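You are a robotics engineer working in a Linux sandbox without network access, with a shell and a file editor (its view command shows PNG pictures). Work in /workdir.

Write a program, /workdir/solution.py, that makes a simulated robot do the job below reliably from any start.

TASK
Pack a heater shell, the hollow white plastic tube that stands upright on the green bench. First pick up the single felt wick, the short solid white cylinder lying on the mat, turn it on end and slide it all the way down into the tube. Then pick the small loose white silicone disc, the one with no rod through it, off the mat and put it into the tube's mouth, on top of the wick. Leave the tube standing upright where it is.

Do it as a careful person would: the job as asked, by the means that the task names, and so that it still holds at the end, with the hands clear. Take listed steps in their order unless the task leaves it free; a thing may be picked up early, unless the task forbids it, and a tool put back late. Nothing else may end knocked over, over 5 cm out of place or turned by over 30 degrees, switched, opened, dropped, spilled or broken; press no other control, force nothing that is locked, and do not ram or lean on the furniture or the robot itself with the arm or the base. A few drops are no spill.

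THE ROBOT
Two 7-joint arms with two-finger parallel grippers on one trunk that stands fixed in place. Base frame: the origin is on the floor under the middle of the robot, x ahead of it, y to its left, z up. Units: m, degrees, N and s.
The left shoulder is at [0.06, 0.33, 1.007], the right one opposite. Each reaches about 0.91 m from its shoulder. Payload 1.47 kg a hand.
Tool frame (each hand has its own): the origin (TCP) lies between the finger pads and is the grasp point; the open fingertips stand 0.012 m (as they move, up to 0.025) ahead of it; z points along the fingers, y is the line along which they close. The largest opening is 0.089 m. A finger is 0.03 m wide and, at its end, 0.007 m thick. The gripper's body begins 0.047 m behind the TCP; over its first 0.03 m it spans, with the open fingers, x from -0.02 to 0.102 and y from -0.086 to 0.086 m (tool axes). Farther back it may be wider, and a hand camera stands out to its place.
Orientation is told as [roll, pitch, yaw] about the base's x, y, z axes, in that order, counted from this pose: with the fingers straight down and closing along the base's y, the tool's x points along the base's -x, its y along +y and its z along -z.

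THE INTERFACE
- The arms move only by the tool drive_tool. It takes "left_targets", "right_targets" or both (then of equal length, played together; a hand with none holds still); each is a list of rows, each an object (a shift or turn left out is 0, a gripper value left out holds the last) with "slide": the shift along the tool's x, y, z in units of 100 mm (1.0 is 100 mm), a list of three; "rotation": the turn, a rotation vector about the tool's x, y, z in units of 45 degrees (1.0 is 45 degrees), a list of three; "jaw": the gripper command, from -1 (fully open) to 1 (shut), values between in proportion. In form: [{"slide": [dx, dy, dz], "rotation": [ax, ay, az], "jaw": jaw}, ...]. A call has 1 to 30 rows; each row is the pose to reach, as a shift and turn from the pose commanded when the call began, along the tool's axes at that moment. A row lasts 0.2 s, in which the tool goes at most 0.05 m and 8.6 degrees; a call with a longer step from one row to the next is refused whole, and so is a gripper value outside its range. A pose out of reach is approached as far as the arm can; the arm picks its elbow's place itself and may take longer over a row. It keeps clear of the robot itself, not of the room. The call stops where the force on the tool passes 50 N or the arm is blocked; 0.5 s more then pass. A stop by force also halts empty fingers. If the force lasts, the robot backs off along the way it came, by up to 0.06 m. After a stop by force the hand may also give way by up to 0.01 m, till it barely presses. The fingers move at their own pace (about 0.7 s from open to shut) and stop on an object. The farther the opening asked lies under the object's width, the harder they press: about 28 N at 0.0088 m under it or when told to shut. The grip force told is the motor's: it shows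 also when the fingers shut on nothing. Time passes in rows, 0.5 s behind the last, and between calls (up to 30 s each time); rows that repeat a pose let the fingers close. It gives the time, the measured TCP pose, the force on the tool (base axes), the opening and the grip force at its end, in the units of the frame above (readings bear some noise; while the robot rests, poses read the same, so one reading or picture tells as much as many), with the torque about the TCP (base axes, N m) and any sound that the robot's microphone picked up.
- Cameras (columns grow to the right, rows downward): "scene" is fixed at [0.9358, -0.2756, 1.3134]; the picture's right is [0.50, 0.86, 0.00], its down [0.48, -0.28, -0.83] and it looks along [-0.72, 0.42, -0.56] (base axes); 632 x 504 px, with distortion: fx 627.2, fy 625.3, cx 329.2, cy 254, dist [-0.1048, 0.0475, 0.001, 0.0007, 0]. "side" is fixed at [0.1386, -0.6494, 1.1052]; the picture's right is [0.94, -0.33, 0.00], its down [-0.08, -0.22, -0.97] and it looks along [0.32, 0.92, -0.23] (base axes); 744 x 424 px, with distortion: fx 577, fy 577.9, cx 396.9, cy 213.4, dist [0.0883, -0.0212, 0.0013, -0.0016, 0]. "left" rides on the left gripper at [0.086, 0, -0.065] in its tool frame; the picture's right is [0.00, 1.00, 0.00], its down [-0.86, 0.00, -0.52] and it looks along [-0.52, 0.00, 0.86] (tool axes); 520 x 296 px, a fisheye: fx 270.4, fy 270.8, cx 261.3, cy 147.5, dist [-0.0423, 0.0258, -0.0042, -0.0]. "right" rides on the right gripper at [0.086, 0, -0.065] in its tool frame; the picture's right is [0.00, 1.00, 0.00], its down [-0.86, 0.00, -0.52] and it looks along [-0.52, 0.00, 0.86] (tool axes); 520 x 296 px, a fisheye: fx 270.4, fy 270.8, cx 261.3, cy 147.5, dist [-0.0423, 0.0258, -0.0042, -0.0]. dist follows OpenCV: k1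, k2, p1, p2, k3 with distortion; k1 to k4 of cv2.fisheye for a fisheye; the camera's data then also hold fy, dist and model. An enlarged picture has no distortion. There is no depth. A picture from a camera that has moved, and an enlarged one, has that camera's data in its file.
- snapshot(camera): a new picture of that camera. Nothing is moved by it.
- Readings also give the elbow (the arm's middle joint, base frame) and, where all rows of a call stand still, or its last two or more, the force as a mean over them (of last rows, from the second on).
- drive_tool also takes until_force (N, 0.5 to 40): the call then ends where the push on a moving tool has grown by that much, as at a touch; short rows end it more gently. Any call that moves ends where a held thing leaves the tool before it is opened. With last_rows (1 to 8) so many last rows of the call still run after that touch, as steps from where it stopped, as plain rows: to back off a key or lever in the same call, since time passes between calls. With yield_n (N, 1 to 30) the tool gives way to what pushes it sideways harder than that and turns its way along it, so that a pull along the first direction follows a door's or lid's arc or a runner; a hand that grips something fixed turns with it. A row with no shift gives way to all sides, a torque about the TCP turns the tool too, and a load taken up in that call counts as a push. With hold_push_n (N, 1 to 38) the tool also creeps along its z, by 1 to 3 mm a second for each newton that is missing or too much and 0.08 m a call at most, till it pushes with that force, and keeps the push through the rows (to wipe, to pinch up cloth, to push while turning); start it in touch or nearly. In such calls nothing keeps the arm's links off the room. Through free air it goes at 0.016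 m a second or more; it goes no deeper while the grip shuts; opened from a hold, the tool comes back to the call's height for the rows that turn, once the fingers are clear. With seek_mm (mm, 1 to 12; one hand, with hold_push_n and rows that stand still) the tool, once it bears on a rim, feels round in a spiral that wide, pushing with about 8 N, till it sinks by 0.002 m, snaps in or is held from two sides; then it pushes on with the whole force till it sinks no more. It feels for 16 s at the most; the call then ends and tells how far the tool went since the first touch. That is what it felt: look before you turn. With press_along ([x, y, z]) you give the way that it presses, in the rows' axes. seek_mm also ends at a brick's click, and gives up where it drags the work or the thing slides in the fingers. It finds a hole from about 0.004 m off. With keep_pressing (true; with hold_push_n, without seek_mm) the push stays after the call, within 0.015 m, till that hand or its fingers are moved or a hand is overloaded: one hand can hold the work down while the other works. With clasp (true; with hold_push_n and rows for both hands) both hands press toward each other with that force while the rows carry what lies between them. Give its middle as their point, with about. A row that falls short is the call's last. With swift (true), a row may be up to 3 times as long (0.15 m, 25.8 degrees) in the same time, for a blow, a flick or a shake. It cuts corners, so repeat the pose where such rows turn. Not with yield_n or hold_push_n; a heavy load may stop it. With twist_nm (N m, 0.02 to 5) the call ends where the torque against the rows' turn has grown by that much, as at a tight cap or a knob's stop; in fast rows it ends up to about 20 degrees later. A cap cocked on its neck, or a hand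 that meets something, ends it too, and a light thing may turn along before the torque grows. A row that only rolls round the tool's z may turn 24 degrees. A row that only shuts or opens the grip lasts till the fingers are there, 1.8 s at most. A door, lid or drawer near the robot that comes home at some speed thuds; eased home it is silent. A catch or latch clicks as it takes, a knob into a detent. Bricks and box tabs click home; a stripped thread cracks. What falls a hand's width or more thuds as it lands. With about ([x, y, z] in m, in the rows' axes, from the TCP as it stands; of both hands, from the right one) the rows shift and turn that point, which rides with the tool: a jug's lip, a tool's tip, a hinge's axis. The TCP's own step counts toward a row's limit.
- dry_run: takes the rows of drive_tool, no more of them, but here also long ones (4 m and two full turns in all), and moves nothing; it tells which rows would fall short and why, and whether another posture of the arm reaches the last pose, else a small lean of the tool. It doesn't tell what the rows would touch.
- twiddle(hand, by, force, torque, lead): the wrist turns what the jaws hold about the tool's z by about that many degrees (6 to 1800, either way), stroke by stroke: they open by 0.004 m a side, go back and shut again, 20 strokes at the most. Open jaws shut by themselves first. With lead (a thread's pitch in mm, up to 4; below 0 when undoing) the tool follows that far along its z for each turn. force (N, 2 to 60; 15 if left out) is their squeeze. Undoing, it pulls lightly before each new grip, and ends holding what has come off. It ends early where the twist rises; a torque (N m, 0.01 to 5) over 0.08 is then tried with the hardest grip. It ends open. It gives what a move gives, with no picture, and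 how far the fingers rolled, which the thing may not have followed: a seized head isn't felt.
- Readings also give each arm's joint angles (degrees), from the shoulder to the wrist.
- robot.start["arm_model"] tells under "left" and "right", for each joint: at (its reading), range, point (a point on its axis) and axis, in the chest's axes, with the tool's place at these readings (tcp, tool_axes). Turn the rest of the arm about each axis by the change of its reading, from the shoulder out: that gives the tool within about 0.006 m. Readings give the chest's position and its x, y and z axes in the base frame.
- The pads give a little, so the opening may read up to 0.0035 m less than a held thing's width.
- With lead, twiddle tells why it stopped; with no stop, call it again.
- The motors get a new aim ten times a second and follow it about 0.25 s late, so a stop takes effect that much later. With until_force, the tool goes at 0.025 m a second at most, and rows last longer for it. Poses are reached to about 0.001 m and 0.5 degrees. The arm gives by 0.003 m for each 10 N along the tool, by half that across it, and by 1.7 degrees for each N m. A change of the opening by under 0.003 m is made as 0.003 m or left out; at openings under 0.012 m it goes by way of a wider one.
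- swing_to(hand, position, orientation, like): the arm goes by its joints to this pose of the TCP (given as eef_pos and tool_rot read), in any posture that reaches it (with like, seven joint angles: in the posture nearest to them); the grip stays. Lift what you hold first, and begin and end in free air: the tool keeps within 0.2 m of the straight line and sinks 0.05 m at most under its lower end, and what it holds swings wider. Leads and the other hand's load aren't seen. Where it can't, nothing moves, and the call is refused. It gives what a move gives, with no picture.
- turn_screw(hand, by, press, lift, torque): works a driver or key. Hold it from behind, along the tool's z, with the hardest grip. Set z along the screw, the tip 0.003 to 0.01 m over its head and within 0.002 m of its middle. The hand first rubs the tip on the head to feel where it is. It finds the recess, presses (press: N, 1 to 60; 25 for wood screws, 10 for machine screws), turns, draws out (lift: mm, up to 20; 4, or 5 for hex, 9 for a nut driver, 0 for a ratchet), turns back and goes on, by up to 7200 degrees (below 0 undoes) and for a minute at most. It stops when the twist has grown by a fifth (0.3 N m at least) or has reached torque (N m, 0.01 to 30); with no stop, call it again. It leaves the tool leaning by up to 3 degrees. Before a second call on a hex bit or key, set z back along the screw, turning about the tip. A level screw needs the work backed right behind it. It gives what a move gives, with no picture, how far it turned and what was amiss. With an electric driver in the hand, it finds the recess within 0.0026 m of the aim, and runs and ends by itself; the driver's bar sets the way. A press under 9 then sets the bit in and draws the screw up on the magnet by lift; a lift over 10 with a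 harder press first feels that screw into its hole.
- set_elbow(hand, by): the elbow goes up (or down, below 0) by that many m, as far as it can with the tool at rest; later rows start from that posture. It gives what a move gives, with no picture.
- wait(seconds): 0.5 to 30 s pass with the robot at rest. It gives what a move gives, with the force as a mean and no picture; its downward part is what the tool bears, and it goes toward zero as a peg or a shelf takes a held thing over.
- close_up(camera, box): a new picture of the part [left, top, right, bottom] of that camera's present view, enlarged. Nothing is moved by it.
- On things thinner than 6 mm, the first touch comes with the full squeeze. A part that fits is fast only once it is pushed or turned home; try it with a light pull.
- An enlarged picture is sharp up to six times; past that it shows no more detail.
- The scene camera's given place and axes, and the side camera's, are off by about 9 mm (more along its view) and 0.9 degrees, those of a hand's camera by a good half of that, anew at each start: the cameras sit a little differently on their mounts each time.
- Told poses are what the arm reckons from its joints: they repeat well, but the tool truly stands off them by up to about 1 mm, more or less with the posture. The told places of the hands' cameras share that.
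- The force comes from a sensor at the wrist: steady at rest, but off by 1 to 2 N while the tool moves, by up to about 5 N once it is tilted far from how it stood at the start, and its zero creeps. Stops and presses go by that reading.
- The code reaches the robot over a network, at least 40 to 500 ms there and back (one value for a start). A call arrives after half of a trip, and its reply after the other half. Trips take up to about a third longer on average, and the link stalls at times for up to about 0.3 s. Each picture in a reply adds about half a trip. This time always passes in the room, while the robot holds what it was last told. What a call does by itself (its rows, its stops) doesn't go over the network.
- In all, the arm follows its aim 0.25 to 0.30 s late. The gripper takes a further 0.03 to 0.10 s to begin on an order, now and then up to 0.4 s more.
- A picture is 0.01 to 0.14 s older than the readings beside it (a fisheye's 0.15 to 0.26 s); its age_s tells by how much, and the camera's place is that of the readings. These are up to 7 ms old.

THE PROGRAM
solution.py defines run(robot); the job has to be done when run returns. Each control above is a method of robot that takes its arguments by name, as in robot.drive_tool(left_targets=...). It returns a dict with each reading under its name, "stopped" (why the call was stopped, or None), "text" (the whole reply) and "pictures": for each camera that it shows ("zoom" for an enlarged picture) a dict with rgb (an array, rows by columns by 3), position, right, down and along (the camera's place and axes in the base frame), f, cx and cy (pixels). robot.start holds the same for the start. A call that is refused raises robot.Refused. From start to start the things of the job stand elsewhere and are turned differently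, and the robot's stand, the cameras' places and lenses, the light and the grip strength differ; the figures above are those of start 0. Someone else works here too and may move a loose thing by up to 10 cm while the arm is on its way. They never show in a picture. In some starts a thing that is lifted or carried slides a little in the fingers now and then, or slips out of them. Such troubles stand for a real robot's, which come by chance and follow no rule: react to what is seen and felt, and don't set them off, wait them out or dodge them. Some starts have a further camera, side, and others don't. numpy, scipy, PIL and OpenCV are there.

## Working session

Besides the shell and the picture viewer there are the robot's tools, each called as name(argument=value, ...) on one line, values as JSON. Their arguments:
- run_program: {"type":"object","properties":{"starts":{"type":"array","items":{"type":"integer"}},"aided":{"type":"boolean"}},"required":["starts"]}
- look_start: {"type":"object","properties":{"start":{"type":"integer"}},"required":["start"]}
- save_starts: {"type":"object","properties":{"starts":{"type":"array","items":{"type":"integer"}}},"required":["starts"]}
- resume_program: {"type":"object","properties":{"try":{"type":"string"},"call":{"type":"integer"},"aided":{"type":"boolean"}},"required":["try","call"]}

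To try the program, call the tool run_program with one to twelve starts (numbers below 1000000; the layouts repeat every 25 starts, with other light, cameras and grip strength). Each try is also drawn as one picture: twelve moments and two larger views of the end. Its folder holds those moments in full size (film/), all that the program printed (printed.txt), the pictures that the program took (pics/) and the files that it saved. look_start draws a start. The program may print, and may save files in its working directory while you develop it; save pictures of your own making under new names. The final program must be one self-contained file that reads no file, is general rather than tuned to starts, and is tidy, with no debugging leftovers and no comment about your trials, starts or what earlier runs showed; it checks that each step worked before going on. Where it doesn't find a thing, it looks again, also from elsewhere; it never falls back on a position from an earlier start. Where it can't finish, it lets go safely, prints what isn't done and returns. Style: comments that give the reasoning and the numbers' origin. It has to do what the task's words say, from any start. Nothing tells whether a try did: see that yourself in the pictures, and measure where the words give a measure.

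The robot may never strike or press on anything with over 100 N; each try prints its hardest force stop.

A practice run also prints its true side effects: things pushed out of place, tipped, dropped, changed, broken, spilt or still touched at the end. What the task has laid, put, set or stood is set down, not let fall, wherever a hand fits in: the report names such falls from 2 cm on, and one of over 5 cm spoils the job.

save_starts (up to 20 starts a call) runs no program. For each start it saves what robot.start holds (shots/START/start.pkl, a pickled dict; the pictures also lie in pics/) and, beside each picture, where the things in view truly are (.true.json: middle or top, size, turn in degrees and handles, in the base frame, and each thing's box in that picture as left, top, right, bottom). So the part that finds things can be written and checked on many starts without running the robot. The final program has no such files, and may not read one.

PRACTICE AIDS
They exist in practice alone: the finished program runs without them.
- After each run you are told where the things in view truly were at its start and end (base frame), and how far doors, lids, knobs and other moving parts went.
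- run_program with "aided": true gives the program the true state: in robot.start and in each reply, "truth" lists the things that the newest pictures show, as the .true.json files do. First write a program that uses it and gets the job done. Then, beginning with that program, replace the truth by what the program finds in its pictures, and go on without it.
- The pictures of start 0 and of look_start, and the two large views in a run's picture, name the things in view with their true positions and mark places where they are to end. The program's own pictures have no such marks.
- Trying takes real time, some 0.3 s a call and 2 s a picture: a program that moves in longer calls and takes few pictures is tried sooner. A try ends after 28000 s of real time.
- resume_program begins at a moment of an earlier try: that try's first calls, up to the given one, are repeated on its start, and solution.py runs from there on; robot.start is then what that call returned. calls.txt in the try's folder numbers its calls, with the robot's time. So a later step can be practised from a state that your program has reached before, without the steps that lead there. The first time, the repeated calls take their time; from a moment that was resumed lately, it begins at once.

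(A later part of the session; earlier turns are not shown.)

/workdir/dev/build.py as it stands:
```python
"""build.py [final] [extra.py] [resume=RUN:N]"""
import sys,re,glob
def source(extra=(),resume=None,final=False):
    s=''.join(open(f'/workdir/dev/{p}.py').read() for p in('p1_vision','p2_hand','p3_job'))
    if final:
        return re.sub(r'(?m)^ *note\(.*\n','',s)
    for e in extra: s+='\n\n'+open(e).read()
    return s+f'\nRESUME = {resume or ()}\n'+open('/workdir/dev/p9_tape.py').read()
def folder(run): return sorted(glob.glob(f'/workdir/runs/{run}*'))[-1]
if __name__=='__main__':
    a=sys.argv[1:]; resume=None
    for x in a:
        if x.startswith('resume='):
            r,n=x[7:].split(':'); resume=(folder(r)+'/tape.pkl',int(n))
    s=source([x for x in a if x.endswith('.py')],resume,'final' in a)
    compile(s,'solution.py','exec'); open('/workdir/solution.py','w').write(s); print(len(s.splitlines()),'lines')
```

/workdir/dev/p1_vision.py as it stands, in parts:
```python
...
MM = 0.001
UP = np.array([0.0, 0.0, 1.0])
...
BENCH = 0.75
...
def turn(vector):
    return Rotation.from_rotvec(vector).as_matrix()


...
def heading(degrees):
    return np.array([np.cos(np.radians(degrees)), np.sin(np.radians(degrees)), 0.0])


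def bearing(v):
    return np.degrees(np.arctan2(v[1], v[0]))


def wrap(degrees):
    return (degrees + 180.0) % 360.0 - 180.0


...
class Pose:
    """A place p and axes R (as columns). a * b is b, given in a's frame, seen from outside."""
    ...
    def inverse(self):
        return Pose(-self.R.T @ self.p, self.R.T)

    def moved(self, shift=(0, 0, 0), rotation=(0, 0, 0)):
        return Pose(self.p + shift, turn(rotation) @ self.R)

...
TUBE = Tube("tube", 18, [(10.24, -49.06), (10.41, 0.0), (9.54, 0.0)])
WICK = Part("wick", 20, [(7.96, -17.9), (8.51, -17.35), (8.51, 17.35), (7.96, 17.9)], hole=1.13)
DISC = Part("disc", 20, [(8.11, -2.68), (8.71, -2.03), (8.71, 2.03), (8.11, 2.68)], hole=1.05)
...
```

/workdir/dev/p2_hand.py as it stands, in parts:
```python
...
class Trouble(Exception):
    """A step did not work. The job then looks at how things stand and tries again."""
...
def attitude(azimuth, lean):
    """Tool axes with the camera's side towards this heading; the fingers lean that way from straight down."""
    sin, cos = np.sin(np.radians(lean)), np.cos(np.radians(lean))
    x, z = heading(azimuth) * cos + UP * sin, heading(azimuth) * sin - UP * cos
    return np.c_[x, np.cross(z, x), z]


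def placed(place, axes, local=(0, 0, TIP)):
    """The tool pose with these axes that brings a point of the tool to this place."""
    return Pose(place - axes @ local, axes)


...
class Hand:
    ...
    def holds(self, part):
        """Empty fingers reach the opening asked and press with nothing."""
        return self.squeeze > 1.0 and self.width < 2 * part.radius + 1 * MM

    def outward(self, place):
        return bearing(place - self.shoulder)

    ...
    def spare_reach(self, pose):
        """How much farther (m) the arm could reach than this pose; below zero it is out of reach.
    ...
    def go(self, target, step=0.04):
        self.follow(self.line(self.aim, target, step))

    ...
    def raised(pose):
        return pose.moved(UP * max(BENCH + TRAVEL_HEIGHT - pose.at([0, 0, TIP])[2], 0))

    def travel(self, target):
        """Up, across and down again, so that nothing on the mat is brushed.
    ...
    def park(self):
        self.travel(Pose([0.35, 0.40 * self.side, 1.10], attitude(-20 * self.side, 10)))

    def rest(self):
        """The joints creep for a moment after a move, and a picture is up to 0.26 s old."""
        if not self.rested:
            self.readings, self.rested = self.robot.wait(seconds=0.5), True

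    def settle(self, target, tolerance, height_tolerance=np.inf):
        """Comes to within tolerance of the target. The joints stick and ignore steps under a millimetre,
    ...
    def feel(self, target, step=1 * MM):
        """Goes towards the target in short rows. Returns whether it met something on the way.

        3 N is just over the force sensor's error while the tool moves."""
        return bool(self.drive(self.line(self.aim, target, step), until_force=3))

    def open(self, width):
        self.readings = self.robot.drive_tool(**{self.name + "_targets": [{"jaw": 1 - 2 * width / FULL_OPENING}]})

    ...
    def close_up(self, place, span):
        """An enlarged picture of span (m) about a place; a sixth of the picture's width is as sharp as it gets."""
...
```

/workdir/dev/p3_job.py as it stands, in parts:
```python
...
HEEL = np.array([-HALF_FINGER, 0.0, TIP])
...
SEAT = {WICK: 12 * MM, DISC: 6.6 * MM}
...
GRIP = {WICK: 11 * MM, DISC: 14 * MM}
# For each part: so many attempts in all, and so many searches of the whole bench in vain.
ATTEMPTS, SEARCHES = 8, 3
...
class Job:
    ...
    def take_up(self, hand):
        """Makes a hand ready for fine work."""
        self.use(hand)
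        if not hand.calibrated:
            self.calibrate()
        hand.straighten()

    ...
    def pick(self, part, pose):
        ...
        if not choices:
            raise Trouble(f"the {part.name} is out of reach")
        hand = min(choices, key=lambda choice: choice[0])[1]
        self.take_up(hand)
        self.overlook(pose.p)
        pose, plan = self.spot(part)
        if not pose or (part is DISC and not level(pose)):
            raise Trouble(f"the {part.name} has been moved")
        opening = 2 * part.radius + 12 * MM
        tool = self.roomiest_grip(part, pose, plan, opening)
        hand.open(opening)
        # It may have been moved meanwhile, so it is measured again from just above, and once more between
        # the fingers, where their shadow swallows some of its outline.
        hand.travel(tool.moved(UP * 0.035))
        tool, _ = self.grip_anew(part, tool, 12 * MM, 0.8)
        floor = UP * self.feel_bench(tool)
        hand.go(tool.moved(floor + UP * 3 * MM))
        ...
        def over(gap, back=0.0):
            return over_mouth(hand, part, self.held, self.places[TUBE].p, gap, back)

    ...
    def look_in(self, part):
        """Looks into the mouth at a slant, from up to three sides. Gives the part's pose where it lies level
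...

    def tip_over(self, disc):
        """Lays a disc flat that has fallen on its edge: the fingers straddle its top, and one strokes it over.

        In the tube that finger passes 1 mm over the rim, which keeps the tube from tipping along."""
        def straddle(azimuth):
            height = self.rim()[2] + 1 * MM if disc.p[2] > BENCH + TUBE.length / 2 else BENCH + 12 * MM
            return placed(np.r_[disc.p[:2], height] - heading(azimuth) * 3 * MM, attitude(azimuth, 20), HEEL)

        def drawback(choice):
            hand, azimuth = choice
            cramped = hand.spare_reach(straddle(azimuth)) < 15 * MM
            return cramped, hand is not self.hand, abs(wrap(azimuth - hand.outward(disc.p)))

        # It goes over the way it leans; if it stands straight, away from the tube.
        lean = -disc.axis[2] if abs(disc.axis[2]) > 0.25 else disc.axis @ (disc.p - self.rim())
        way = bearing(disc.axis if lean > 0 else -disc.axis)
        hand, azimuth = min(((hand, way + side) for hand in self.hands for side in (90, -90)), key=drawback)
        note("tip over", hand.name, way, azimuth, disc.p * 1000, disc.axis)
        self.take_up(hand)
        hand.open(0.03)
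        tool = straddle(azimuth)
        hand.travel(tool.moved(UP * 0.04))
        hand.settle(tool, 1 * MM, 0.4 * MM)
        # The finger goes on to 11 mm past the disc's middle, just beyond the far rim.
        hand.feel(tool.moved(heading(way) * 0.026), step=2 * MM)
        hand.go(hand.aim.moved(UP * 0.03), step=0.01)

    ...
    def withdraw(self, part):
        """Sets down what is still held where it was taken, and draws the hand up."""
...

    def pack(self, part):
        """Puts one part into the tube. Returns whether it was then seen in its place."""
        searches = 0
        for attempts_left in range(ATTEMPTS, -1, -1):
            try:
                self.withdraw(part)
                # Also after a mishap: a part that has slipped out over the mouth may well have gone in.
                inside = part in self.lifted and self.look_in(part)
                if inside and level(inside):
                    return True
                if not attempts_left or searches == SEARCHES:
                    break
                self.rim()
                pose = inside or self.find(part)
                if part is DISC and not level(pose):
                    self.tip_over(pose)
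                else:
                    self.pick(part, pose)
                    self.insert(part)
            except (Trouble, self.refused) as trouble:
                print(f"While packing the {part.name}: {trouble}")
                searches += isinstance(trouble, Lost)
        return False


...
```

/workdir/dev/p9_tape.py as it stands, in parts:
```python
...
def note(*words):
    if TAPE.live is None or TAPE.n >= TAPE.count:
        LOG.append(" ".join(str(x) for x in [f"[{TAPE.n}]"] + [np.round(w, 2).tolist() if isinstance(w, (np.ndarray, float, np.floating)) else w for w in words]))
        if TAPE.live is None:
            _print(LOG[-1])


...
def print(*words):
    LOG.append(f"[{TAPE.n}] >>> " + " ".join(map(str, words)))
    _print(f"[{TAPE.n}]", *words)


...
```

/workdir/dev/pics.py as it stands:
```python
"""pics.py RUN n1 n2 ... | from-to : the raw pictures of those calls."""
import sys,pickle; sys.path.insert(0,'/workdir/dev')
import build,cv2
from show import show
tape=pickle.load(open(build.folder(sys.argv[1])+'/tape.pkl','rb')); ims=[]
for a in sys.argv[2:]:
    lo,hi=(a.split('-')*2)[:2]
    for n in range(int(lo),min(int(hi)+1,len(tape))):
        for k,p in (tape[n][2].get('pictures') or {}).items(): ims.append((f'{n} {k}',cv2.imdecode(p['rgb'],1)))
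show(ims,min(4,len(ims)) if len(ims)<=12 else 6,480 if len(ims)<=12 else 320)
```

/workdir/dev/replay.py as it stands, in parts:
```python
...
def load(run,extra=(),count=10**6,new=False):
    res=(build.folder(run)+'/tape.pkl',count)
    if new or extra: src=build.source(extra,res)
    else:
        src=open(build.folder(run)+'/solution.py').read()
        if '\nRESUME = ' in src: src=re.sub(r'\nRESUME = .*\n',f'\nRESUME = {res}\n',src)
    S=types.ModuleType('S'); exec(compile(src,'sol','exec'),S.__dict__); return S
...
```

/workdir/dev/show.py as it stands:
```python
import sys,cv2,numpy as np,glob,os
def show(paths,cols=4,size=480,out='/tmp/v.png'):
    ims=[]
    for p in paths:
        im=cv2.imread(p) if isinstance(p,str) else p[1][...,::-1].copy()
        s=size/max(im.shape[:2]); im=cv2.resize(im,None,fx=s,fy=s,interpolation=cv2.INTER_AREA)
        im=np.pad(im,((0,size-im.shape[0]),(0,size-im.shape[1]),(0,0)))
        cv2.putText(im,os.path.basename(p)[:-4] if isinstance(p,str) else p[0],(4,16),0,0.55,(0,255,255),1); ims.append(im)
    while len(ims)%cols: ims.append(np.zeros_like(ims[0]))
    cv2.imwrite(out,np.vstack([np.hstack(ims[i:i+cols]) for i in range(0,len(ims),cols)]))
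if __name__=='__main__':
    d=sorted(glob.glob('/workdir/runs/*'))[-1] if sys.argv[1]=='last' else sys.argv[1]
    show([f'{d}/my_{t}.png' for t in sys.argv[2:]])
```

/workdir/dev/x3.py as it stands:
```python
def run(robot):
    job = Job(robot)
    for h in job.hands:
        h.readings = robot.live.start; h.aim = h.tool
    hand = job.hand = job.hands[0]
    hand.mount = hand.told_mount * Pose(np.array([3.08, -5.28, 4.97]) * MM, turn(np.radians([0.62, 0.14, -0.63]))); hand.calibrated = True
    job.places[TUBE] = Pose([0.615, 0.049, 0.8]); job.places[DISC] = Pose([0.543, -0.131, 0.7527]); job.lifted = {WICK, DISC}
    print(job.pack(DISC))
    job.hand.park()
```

resume_program(try="016_start61", call=187)

```text
start 61: the program ran to its end; ended at 459 s after 131 calls; force stops 0; side effects: none; picture: runs/022_start61/film.png
truly, at the start (base frame, m): fibre wick middle [0.509, 0.014, 0.758], turned 45.0 degrees; first shell bore top [0.615, 0.05, 0.752], turned -45.0 degrees; plastic shell middle [0.615, 0.05, 0.775], turned -45.0 degrees; sleeve tub lid middle [0.707, 0.212, 0.798], turned -44.0 degrees; sleeve tub middle [0.707, 0.212, 0.775], turned -44.0 degrees
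truly, at the end (base frame, m): fibre wick middle [0.616, 0.05, 0.77], turned 170.0 degrees; first shell bore top [0.615, 0.05, 0.752], turned -45.0 degrees; silicone disc middle [0.615, 0.049, 0.791], turned -42.0 degrees; top left small parts cabinet drawer middle [0.77, 0.482, 0.984], slid to 0.0 (shut 0.0, open 0.125)
truly, parts that move: bottom third small parts cabinet drawer slides from 0 (shut) to 125 (open) mm: 0 at the start, 0 to 0 on the way, 0 at the end; bottom second small parts cabinet drawer slides from 0 (shut) to 125 (open) mm: 0 at the start, 0 to 0 on the way, 0 at the end; middle second small parts cabinet drawer slides from 0 (shut) to 125 (open) mm: 0 at the start, 0 to 0 on the way, 0 at the end; top left small parts cabinet drawer slides from 0 (shut) to 125 (open) mm: 0 at the start, 0 to 0 on the way, 0 at the end; top second small parts cabinet drawer slides from 0 (shut) to 125 (open) mm: 0 at the start, 0 to 0 on the way, 0 at the end
[130] True
```

```bash
cd /workdir; ls runs | tail -3; sed -n '13,$p' runs/022_start61/log.txt | grep -v -E 'seated disc|askew|measure tube' | cut -c1-130
```

```text
020_start61
021_start61
022_start61
[29] measure disc [514.28, 15.86, 757.67] [-0.75, 0.67, 0.02] 1.0
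[29] tip over right 138.25 48.25 [514.28, 15.86, 757.67] [-0.75, 0.67, 0.02]
[35] settle [-0.32, 0.73, 0.99]
[37] settle [-0.22, 0.43, 0.79]
[39] settle [-0.12, 0.63, 0.99]
[41] settle [0.14, -0.02, -0.41]
[43] settle [0.14, -0.02, -0.21]
[70] measure disc [507.22, 23.45, 751.96] [-0.03, 0.05, 1.0] 1.0
[76] measure disc [507.1, 23.87, 751.83] [-0.01, 0.02, 1.0] 1.0
[76] grip right [40.0, 20.0] 0.05
[80] measure disc [507.26, 22.72, 752.57] [0.0, -0.0, 1.0] 0.99
[83] floor -0.02
[86] measure disc [507.24, 22.84, 752.69] [-0.0, 0.0, 1.0] 0.99
[86] misjudged [0.0, 0.0, -0.03]
[88] settle [-0.21, -0.22, 0.09]
[89] gripped 17.5 7.1
[89] held [-11.82, -0.0, 24.48] 19.9
[93] in hand [-12.14, 0.12, 24.57] 20.21 0.98 1.01 0.76
[94] rim [-0.25, 0.54, 0.17] 1.0 part at [-41.62, -28.68, 17.48]
[98] in hand [-12.33, 0.1, 24.74] 20.25 0.96 1.01 0.88
[99] rim [0.68, -0.6, -0.1] 0.96 part at [-0.69, 0.25, 11.64]
[101] settle [-0.01, -0.25, 0.17]
[102] in hand [-11.98, 0.13, 24.44] 20.02 0.96 1.0 0.8
[105] in hand [-12.03, 0.11, 24.5] 19.96 0.96 1.0 0.82
[106] rim [-0.34, 0.01, 0.05] 0.47 part at [-0.07, 0.54, -0.48]
[106] entered 0.37 of 1.02 False off 0.54 [-0.1, -0.8, 0.2]
[109] in hand [-12.1, 0.13, 24.53] 20.2 0.96 1.0 0.74
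[110] rim [0.28, 0.18, 0.23] 0.95 part at [-0.41, -0.48, 11.58]
[112] settle [-0.34, 0.37, 0.16]
[114] settle [-0.34, 0.07, 0.46]
[116] settle [0.26, 0.37, 0.36]
[118] settle [0.06, 0.17, 0.26]
[119] in hand [-11.97, 0.08, 24.46] 20.08 1.0 1.0 0.75
[122] in hand [-12.24, 0.1, 24.63] 20.17 0.96 1.01 0.86
[122] entered 1.25 of 0.74 False off 0.13 [0.0, -0.8, 0.3]
[130] >>> True
```

```bash
cd /workdir; python3 dev/build.py dev/x3.py resume=014_start61:0
```

```text
1148 lines
```

resume_program(try="014_start61", call=126)

```text
start 61: the program ran to its end; ended at 609 s after 262 calls; force stops 0; side effects: none; picture: runs/023_start61/film.png
truly, at the start (base frame, m): fibre wick middle [0.509, 0.014, 0.758], turned 45.0 degrees; first shell bore top [0.615, 0.05, 0.752], turned -45.0 degrees; plastic shell middle [0.615, 0.05, 0.775], turned -45.0 degrees; sleeve tub lid middle [0.707, 0.212, 0.798], turned -44.0 degrees; sleeve tub middle [0.707, 0.212, 0.775], turned -44.0 degrees
truly, at the end (base frame, m): fibre wick middle [0.614, 0.051, 0.77], turned 162.0 degrees; first shell bore top [0.614, 0.051, 0.752], turned -50.0 degrees; silicone disc middle [0.615, 0.049, 0.797], turned 31.0 degrees; top left small parts cabinet drawer middle [0.77, 0.482, 0.984], slid to 0.0 (shut 0.0, open 0.125)
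truly, parts that move: bottom third small parts cabinet drawer slides from 0 (shut) to 125 (open) mm: 0 at the start, 0 to 0 on the way, 0 at the end; middle second small parts cabinet drawer slides from 0 (shut) to 125 (open) mm: 0 at the start, 0 to 0 on the way, 0 at the end; bottom second small parts cabinet drawer slides from 0 (shut) to 125 (open) mm: 0 at the start, 0 to 0 on the way, 0 at the end; top left small parts cabinet drawer slides from 0 (shut) to 125 (open) mm: 0 at the start, 0 to 0 on the way, 0 at the end; top second small parts cabinet drawer slides from 0 (shut) to 125 (open) mm: 0 at the start, 0 to 0 on the way, 0 at the end
[261] False
```

```bash
cd /workdir; grep -v -E 'seated disc|measure tube|settle' runs/023_start61/log.txt | cut -c1-120 | head -50; python3 dev/pics.py 023_start61 $(grep askew runs/023_start61/log.txt | sed 's/\[\([0-9]*\)\].*/\1/' | sed -n '2p;5,7p;9,11p;13,15p;17,18p')
```

```text
[6] askew [0.14, 0.68, -3.46] 89.37 -44.46 1.0
[11] askew [0.24, 1.09, -2.98] 80.2 130.69 0.92
[16] askew [0.06, 0.62, -3.66] 90.73 -45.14 0.98
[21] askew [0.12, 0.7, -3.46] 89.36 -44.53 1.0
[21] tip over right 135.54 45.54 [615.47, 49.91, 796.34] [0.71, -0.7, 0.01]
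[35] askew [-0.58, 0.97, -3.46] 89.35 -50.1 1.0
[40] askew [-0.57, 1.08, -3.65] 89.16 129.17 0.94
[45] askew [-0.58, 0.99, -3.55] 90.9 -50.54 0.96
[50] askew [-0.64, 1.08, -3.51] 89.28 -50.02 1.0
[50] tip over right 129.9 39.9 [614.55, 50.11, 795.99] [0.64, -0.77, 0.01]
[64] askew [-0.22, 0.05, -3.52] 89.35 -50.95 1.0
[69] askew [-0.21, -0.0, -3.7] 89.24 128.23 0.93
[74] askew [-0.16, -0.03, -3.5] 90.81 -51.58 0.96
[79] askew [-0.19, 0.0, -3.56] 89.38 -50.88 1.0
[79] tip over right 129.05 39.05 [615.15, 49.3, 796.21] [0.63, -0.78, 0.01]
[95] askew [0.38, -1.07, -3.8] 89.2 -65.33 1.0
[100] askew [0.59, -1.38, -3.42] 93.08 119.49 0.33
[105] askew [0.34, -0.75, -3.54] 90.15 -65.68 1.0
[110] askew [0.32, -1.1, -3.99] 89.25 -65.38 1.0
[110] tip over right -65.33 24.67 [615.39, 48.19, 796.01] [0.42, -0.91, 0.01]
[124] askew [-0.48, 0.34, -3.92] 89.97 -60.73 0.96
[129] askew [-0.76, 0.35, -4.06] 90.19 119.33 1.0
[134] askew [-0.69, 0.87, -3.65] 51.6 104.31 0.86
[139] askew [-0.43, 0.42, -3.69] 89.87 -60.82 0.98
[139] tip over right 119.33 29.33 [614.46, 49.7, 795.71] [-0.49, 0.87, -0.0]
[155] askew [-0.46, 1.28, -3.39] 90.7 125.03 1.0
[160] askew [-0.7, 1.06, -4.05] 89.46 124.52 1.0
[165] askew [-0.7, 1.46, -3.68] 47.48 109.76 0.82
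[170] askew [-0.45, 0.89, -3.85] 90.09 124.74 1.0
[170] tip over right 125.03 35.03 [613.56, 51.62, 796.31] [-0.57, 0.82, -0.01]
[184] askew [-0.68, 1.32, -3.37] 90.7 125.72 1.0
[189] askew [-0.77, 1.14, -3.73] 89.37 124.82 0.98
[194] askew [-0.97, 1.59, -3.69] 46.02 110.28 0.85
[199] askew [-0.66, 1.29, -3.33] 90.71 125.62 1.0
[199] tip over right 125.72 35.72 [613.33, 51.73, 796.49] [-0.58, 0.81, -0.01]
[217] askew [0.38, -1.05, -3.91] 90.03 123.79 1.0
[222] askew [-0.06, -1.08, -4.4] 89.89 123.81 1.0
[227] askew [-0.21, -0.32, -4.11] 47.67 109.33 0.91
[232] askew [0.33, -1.05, -4.01] 90.09 123.86 1.0
[232] tip over right -56.21 33.79 [614.2, 49.56, 795.63] [-0.56, 0.83, -0.0]
[246] askew [0.6, -1.73, -3.99] 90.51 123.18 1.0
[251] askew [0.24, -1.75, -4.41] 89.53 -56.87 1.0
[256] askew [0.01, -0.99, -4.25] 48.39 108.25 0.9
[261] askew [0.6, -1.75, -4.04] 90.48 123.12 1.0
[261] >>> False
```

View /tmp/v.png

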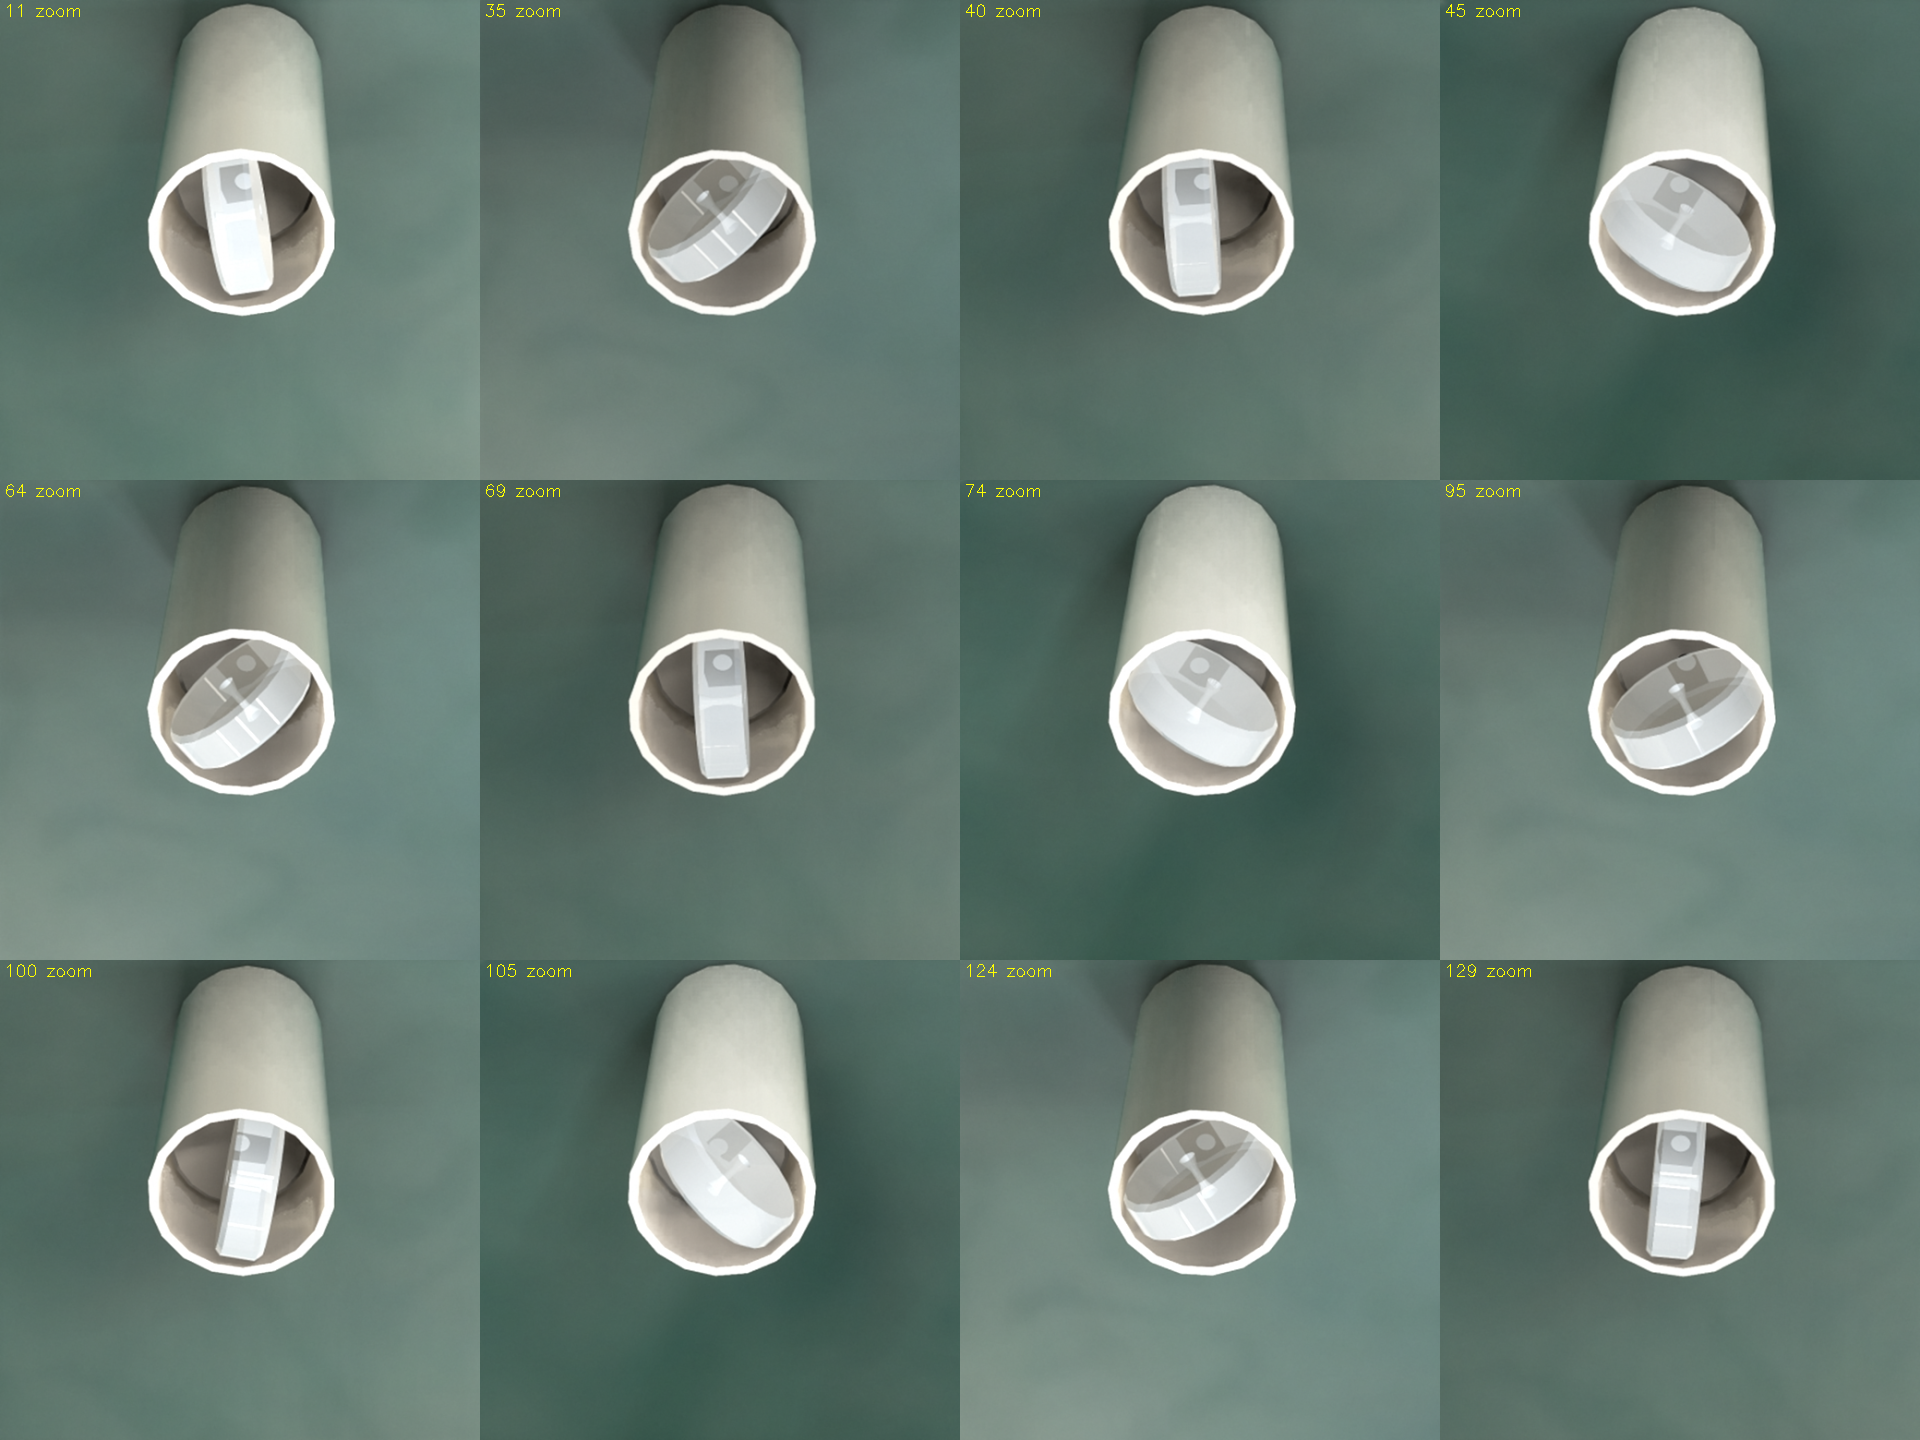

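```bash
cd /workdir; python3 - <<'E'
import pickle
T=pickle.load(open('runs/023_start61/tape.pkl','rb'))
for n in range(22,32):
    r=T[n][2]; print(n,T[n][0],len(T[n][1].get('right_targets',[])),r.get('time'),r.get('right_eef_pos'),r.get('right_width'),r.get('right_contact_force'),r.get('stopped'))
E
grep settle runs/023_start61/log.txt | head -8
cat > dev/x4.py <<'E'
def run(robot):
    job = Job(robot)
    for h in job.hands:
        h.readings = robot.live.start; h.aim = h.tool
    hand = job.hand = job.hands[0]
    rim = np.array([0.6153, 0.0491, 0.7997]); job.places[TUBE] = Pose(rim)
    hand.mount = hand.told_mount * Pose(np.array([3.08, -5.28, 4.97]) * MM, turn(np.radians([0.62, 0.14, -0.63]))); hand.calibrated = True
    az = 45.3
    tool = placed(rim - heading(az) * 3 * MM + UP * 1.0 * MM, attitude(az, 20), HEEL)
    hand.open(0.0)
    y = heading(135.3)
    hand.travel(tool.moved(-y * 0.021 + UP * 0.02)); hand.settle(tool.moved(-y * 0.021), 1 * MM, 0.4 * MM)
    for s in (-10, -7, -4, -1, 2, 5):
        print(hand.feel(tool.moved(y * s * MM), 0.002), hand.readings["right_contact_force"], (hand.tool.p - tool.p).round(4))
        hand.rest()
        cam = robot.start["pictures"]["scene"]; q = (rim - UP * 0.02 - np.array(cam["position"])) @ np.c_[cam["right"], cam["down"], cam["along"]]
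        u, v = q[:2] / q[2] * cam["f"] + [cam["cx"], cam["cy"]]
        robot.close_up(camera="scene", box=[u - 55, v - 55, u + 55, v + 55])
    hand.go(hand.aim.moved(UP * 0.03), step=0.01)
    p = job.look_in(DISC); print(p and p.axis)
    hand.park()
E
python3 dev/build.py dev/x4.py resume=014_start61:0
```

```text
22 drive_tool 13 217.5 [0.495, -0.1276, 1.0072] 0.0601 [0.2, 0.0, 0.2] None
23 swing_to 0 218.5 [0.4951, -0.1274, 1.0071] 0.0601 [0.2, 0.1, -0.1] None
24 drive_tool 1 219.9 [0.4951, -0.1275, 1.0071] 0.03 [0.2, 0.0, 0.0] None
25 drive_tool 9 222.6 [0.6174, 0.0521, 0.8691] 0.03 [0.0, -0.7, -0.1] None
26 drive_tool 4 224.2 [0.6173, 0.052, 0.8291] 0.03 [0.3, -0.5, 0.2] None
27 wait 0 225.5 [0.618, 0.0517, 0.8297] 0.03 [0.0, -0.9, 0.0] None
28 drive_tool 13 228.9 [0.5994, 0.0699, 0.8297] 0.03 [0.4, -0.8, -0.2] None
29 drive_tool 4 230.6 [0.5989, 0.0702, 0.8597] 0.03 [0.1, -0.7, -0.4] None
30 drive_tool 1 231.6 [0.5987, 0.0699, 0.8733] 0.03 [0.0, -1.1, -0.4] None
31 drive_tool 1 232.8 [0.599, 0.0701, 0.874] 0.0601 [0.1, -0.8, 0.0] None
[27] settle [0.68, 0.05, 0.29]
[56] settle [0.43, -0.79, 0.29]
[85] settle [0.09, -0.39, -0.73]
[87] settle [-0.01, -0.29, 0.07]
[116] settle [0.2, -0.25, -0.26]
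[145] settle [-0.62, -0.56, -0.48]
[147] settle [-0.12, -0.46, -0.38]
[176] settle [0.23, -0.62, -0.32]
1160 lines
```

resume_program(try="014_start61", call=126)

```text
start 61: the program ran to its end; ended at 247 s after 44 calls; force stops 0; side effects: none; picture: runs/024_start61/film.png
truly, at the start (base frame, m): fibre wick middle [0.509, 0.014, 0.758], turned 45.0 degrees; first shell bore top [0.615, 0.05, 0.752], turned -45.0 degrees; plastic shell middle [0.615, 0.05, 0.775], turned -45.0 degrees; sleeve tub lid middle [0.707, 0.212, 0.798], turned -44.0 degrees; sleeve tub middle [0.707, 0.212, 0.775], turned -44.0 degrees
truly, at the end (base frame, m): fibre wick middle [0.615, 0.051, 0.77], turned 170.0 degrees; first shell bore top [0.615, 0.05, 0.752], turned -44.0 degrees; silicone disc middle [0.615, 0.05, 0.796], turned 46.0 degrees; top left small parts cabinet drawer middle [0.77, 0.482, 0.984], slid to 0.0 (shut 0.0, open 0.125)
truly, parts that move: bottom third small parts cabinet drawer slides from 0 (shut) to 125 (open) mm: 0 at the start, 0 to 0 on the way, 0 at the end; middle second small parts cabinet drawer slides from 0 (shut) to 125 (open) mm: 0 at the start, 0 to 0 on the way, 0 at the end; bottom second small parts cabinet drawer slides from 0 (shut) to 125 (open) mm: 0 at the start, 0 to 0 on the way, 0 at the end; top left small parts cabinet drawer slides from 0 (shut) to 125 (open) mm: 0 at the start, 0 to 0 on the way, 0 at the end; top second small parts cabinet drawer slides from 0 (shut) to 125 (open) mm: 0 at the start, 0 to 0 on the way, 0 at the end
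[5] False [0.2, -0.8, 0.0] [ 0.0074 -0.0073  0.0004]
[8] False [0.2, -0.7, 0.0] [ 0.0048 -0.0049  0.0002]
[11] False [0.2, -0.8, 0.1] [ 0.0017 -0.0024 -0.0001]
[14] False [0.2, -0.8, -0.1] [ 0.0008 -0.0005  0.0002]
[17] False [0.4, -1.1, 0.9] [-0.0015  0.0015  0.0007]
[20] False [0.4, -1.2, 2.4] [-0.0036  0.0036  0.0006]
[43] [-0.74139962  0.67090802 -0.01445799]
```

```bash
cd /workdir; python3 dev/pics.py 024_start61 5-23
```

```text
(no output)
```

View /tmp/v.png

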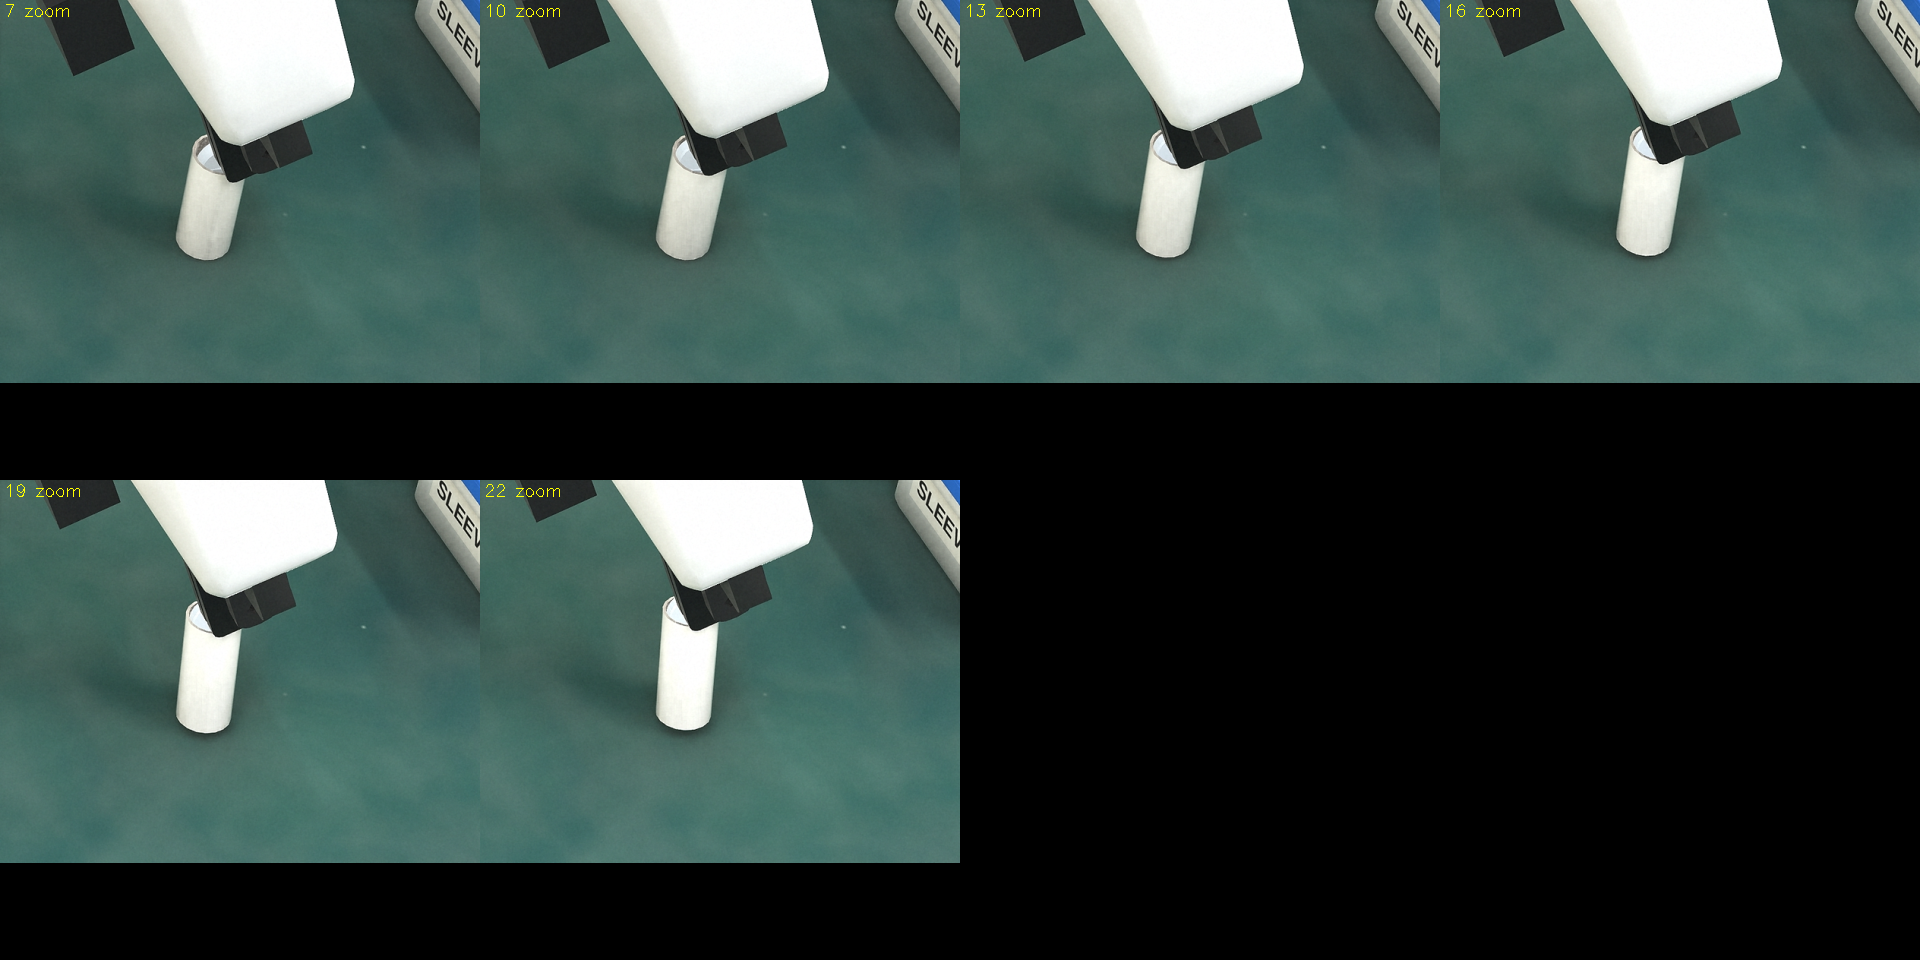

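```bash
cd /workdir; python3 - <<'E'
p='/workdir/dev/p3_job.py'; s=open(p).read()
def rep(a,b):
    global s
    assert s.count(a)==1,(s.count(a),a)
    s=s.replace(a,b)
a=s.index('    def tip_over(self, disc):'); b=s.index('    def pack(self, part):')
s=s[:a]+'''    def lay_flat(self, disc):
        """Deals with a disc that has fallen on its edge: the fingers straddle its top, and one strokes it over.

        In the bore a stroke would only tip the light tube along. There the disc is first taken by the 5 mm
        of its faces that stand over the rim, and set down where the wick lay."""
        in_tube = disc.p[2] > BENCH + TUBE.length / 2

        def straddle(azimuth):
            height = self.rim()[2] + 0.8 * MM if in_tube else BENCH + 12 * MM
            return placed(np.r_[disc.p[:2], height] - heading(azimuth) * 1 * MM, attitude(azimuth, 20), HEEL)

        def drawback(choice):
            hand, azimuth = choice
            cramped = hand.spare_reach(straddle(azimuth)) < 15 * MM
            return cramped, hand is not self.hand, abs(wrap(azimuth - hand.outward(disc.p)))

        away = bearing(disc.axis if disc.axis @ (disc.p - self.rim()) > 0 else -disc.axis)
        hand, azimuth = min(((hand, away + side) for hand in self.hands for side in (90, -90)), key=drawback)
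        note("lay flat", hand.name, away, azimuth, disc.p * 1000, disc.axis)
        self.take_up(hand)
        hand.open(2 * DISC.radius + SLACK)
        hand.travel(straddle(azimuth).moved(UP * 0.04))
        hand.settle(straddle(azimuth), 1 * MM, 0.4 * MM)
        if in_tube:
            hand.open(DISC.length - 3 * MM)
            note("by its faces", hand.width * 1000, hand.squeeze)
            if not hand.holds(DISC):
                hand.open(2 * DISC.radius + SLACK)
                raise Trouble("the fingers missed the disc in the tube")
            foot = np.r_[self.places[WICK].p[:2], BENCH]
            self.held, self.places[DISC] = hand.tool.inverse() * disc, Pose(foot)
            self.put_back = hand.aim.moved(foot - (self.rim() - UP * SEAT[WICK]))
            hand.go(hand.aim.moved(UP * 0.02), step=4 * MM)
            self.set_down(DISC)
        # The open finger stands 12 mm off the disc's face; 3 mm more take it past its point of balance.
        hand.feel(hand.aim.moved(heading(away) * 0.022 + UP * 1 * MM), step=2 * MM)

    # -------- putting it together

    def set_down(self, part):
        """Sets what is still held down on the mat, and lets go of it."""
        hand = self.hand
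        if self.held and hand.holds(part):
            hand.travel(self.put_back.moved(UP * 0.02))
            hand.feel(self.put_back.moved(-UP * 2 * MM), step=2 * MM)
            hand.open(2 * part.radius + SLACK)
        self.held = None

'''+s[b:]
rep('''                self.withdraw(part)
''','''                if self.hand:
                    self.set_down(part)
                    self.hand.go(self.hand.raised(self.hand.aim))
''')
rep('self.tip_over(pose)','self.lay_flat(pose)')
rep('opening = 2 * part.radius + 12 * MM','opening = 2 * part.radius + SLACK')
rep('''# For each part: so many''','''# By this much the fingers open wider than a part, to come down round it or to let go of it.
SLACK = 12 * MM
# For each part: so many''')
open(p,'w').write(s)
s=open('/workdir/dev/x3.py').read()
s=s.replace("job.lifted =","job.places[WICK] = Pose([0.509, 0.014, 0.7585]); job.lifted =")
open('/workdir/dev/x3.py','w').write(s)
E
python3 dev/build.py dev/x3.py resume=014_start61:0
```

```text
1160 lines
```

resume_program(try="014_start61", call=126)

```text
start 61: the program ran to its end; ended at 337 s after 105 calls; force stops 0; side effects: none; picture: runs/025_start61/film.png
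truly, at the start (base frame, m): fibre wick middle [0.509, 0.014, 0.758], turned 45.0 degrees; first shell bore top [0.615, 0.05, 0.752], turned -45.0 degrees; plastic shell middle [0.615, 0.05, 0.775], turned -45.0 degrees; sleeve tub lid middle [0.707, 0.212, 0.798], turned -44.0 degrees; sleeve tub middle [0.707, 0.212, 0.775], turned -44.0 degrees
truly, at the end (base frame, m): fibre wick middle [0.616, 0.05, 0.77], turned 169.0 degrees; first shell bore top [0.615, 0.05, 0.752], turned -45.0 degrees; silicone disc middle [0.616, 0.05, 0.791], turned -41.0 degrees; top left small parts cabinet drawer middle [0.77, 0.482, 0.984], slid to 0.0 (shut 0.0, open 0.125)
truly, parts that move: bottom third small parts cabinet drawer slides from 0 (shut) to 125 (open) mm: 0 at the start, 0 to 0 on the way, 0 at the end; middle second small parts cabinet drawer slides from 0 (shut) to 125 (open) mm: 0 at the start, 0 to 0 on the way, 0 at the end; bottom second small parts cabinet drawer slides from 0 (shut) to 125 (open) mm: 0 at the start, 0 to 0 on the way, 0 at the end; top left small parts cabinet drawer slides from 0 (shut) to 125 (open) mm: 0 at the start, 0 to 0 on the way, 0 at the end; top second small parts cabinet drawer slides from 0 (shut) to 125 (open) mm: 0 at the start, 0 to 0 on the way, 0 at the end
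[104] True
```

```bash
cd /workdir; grep -E 'lay flat|faces|>>>|entered|gripped' runs/025_start61/log.txt | cut -c1-130; python3 dev/build.py
```

```text
[21] lay flat right 135.54 45.54 [615.47, 49.92, 796.37] [0.71, -0.7, 0.01]
[28] by its faces 5.1 10.1
[77] gripped 17.2 7.8
[96] entered 0.5 of 0.88 False off 0.17 [-0.2, -0.9, 0.0]
[104] >>> True
1149 lines
```

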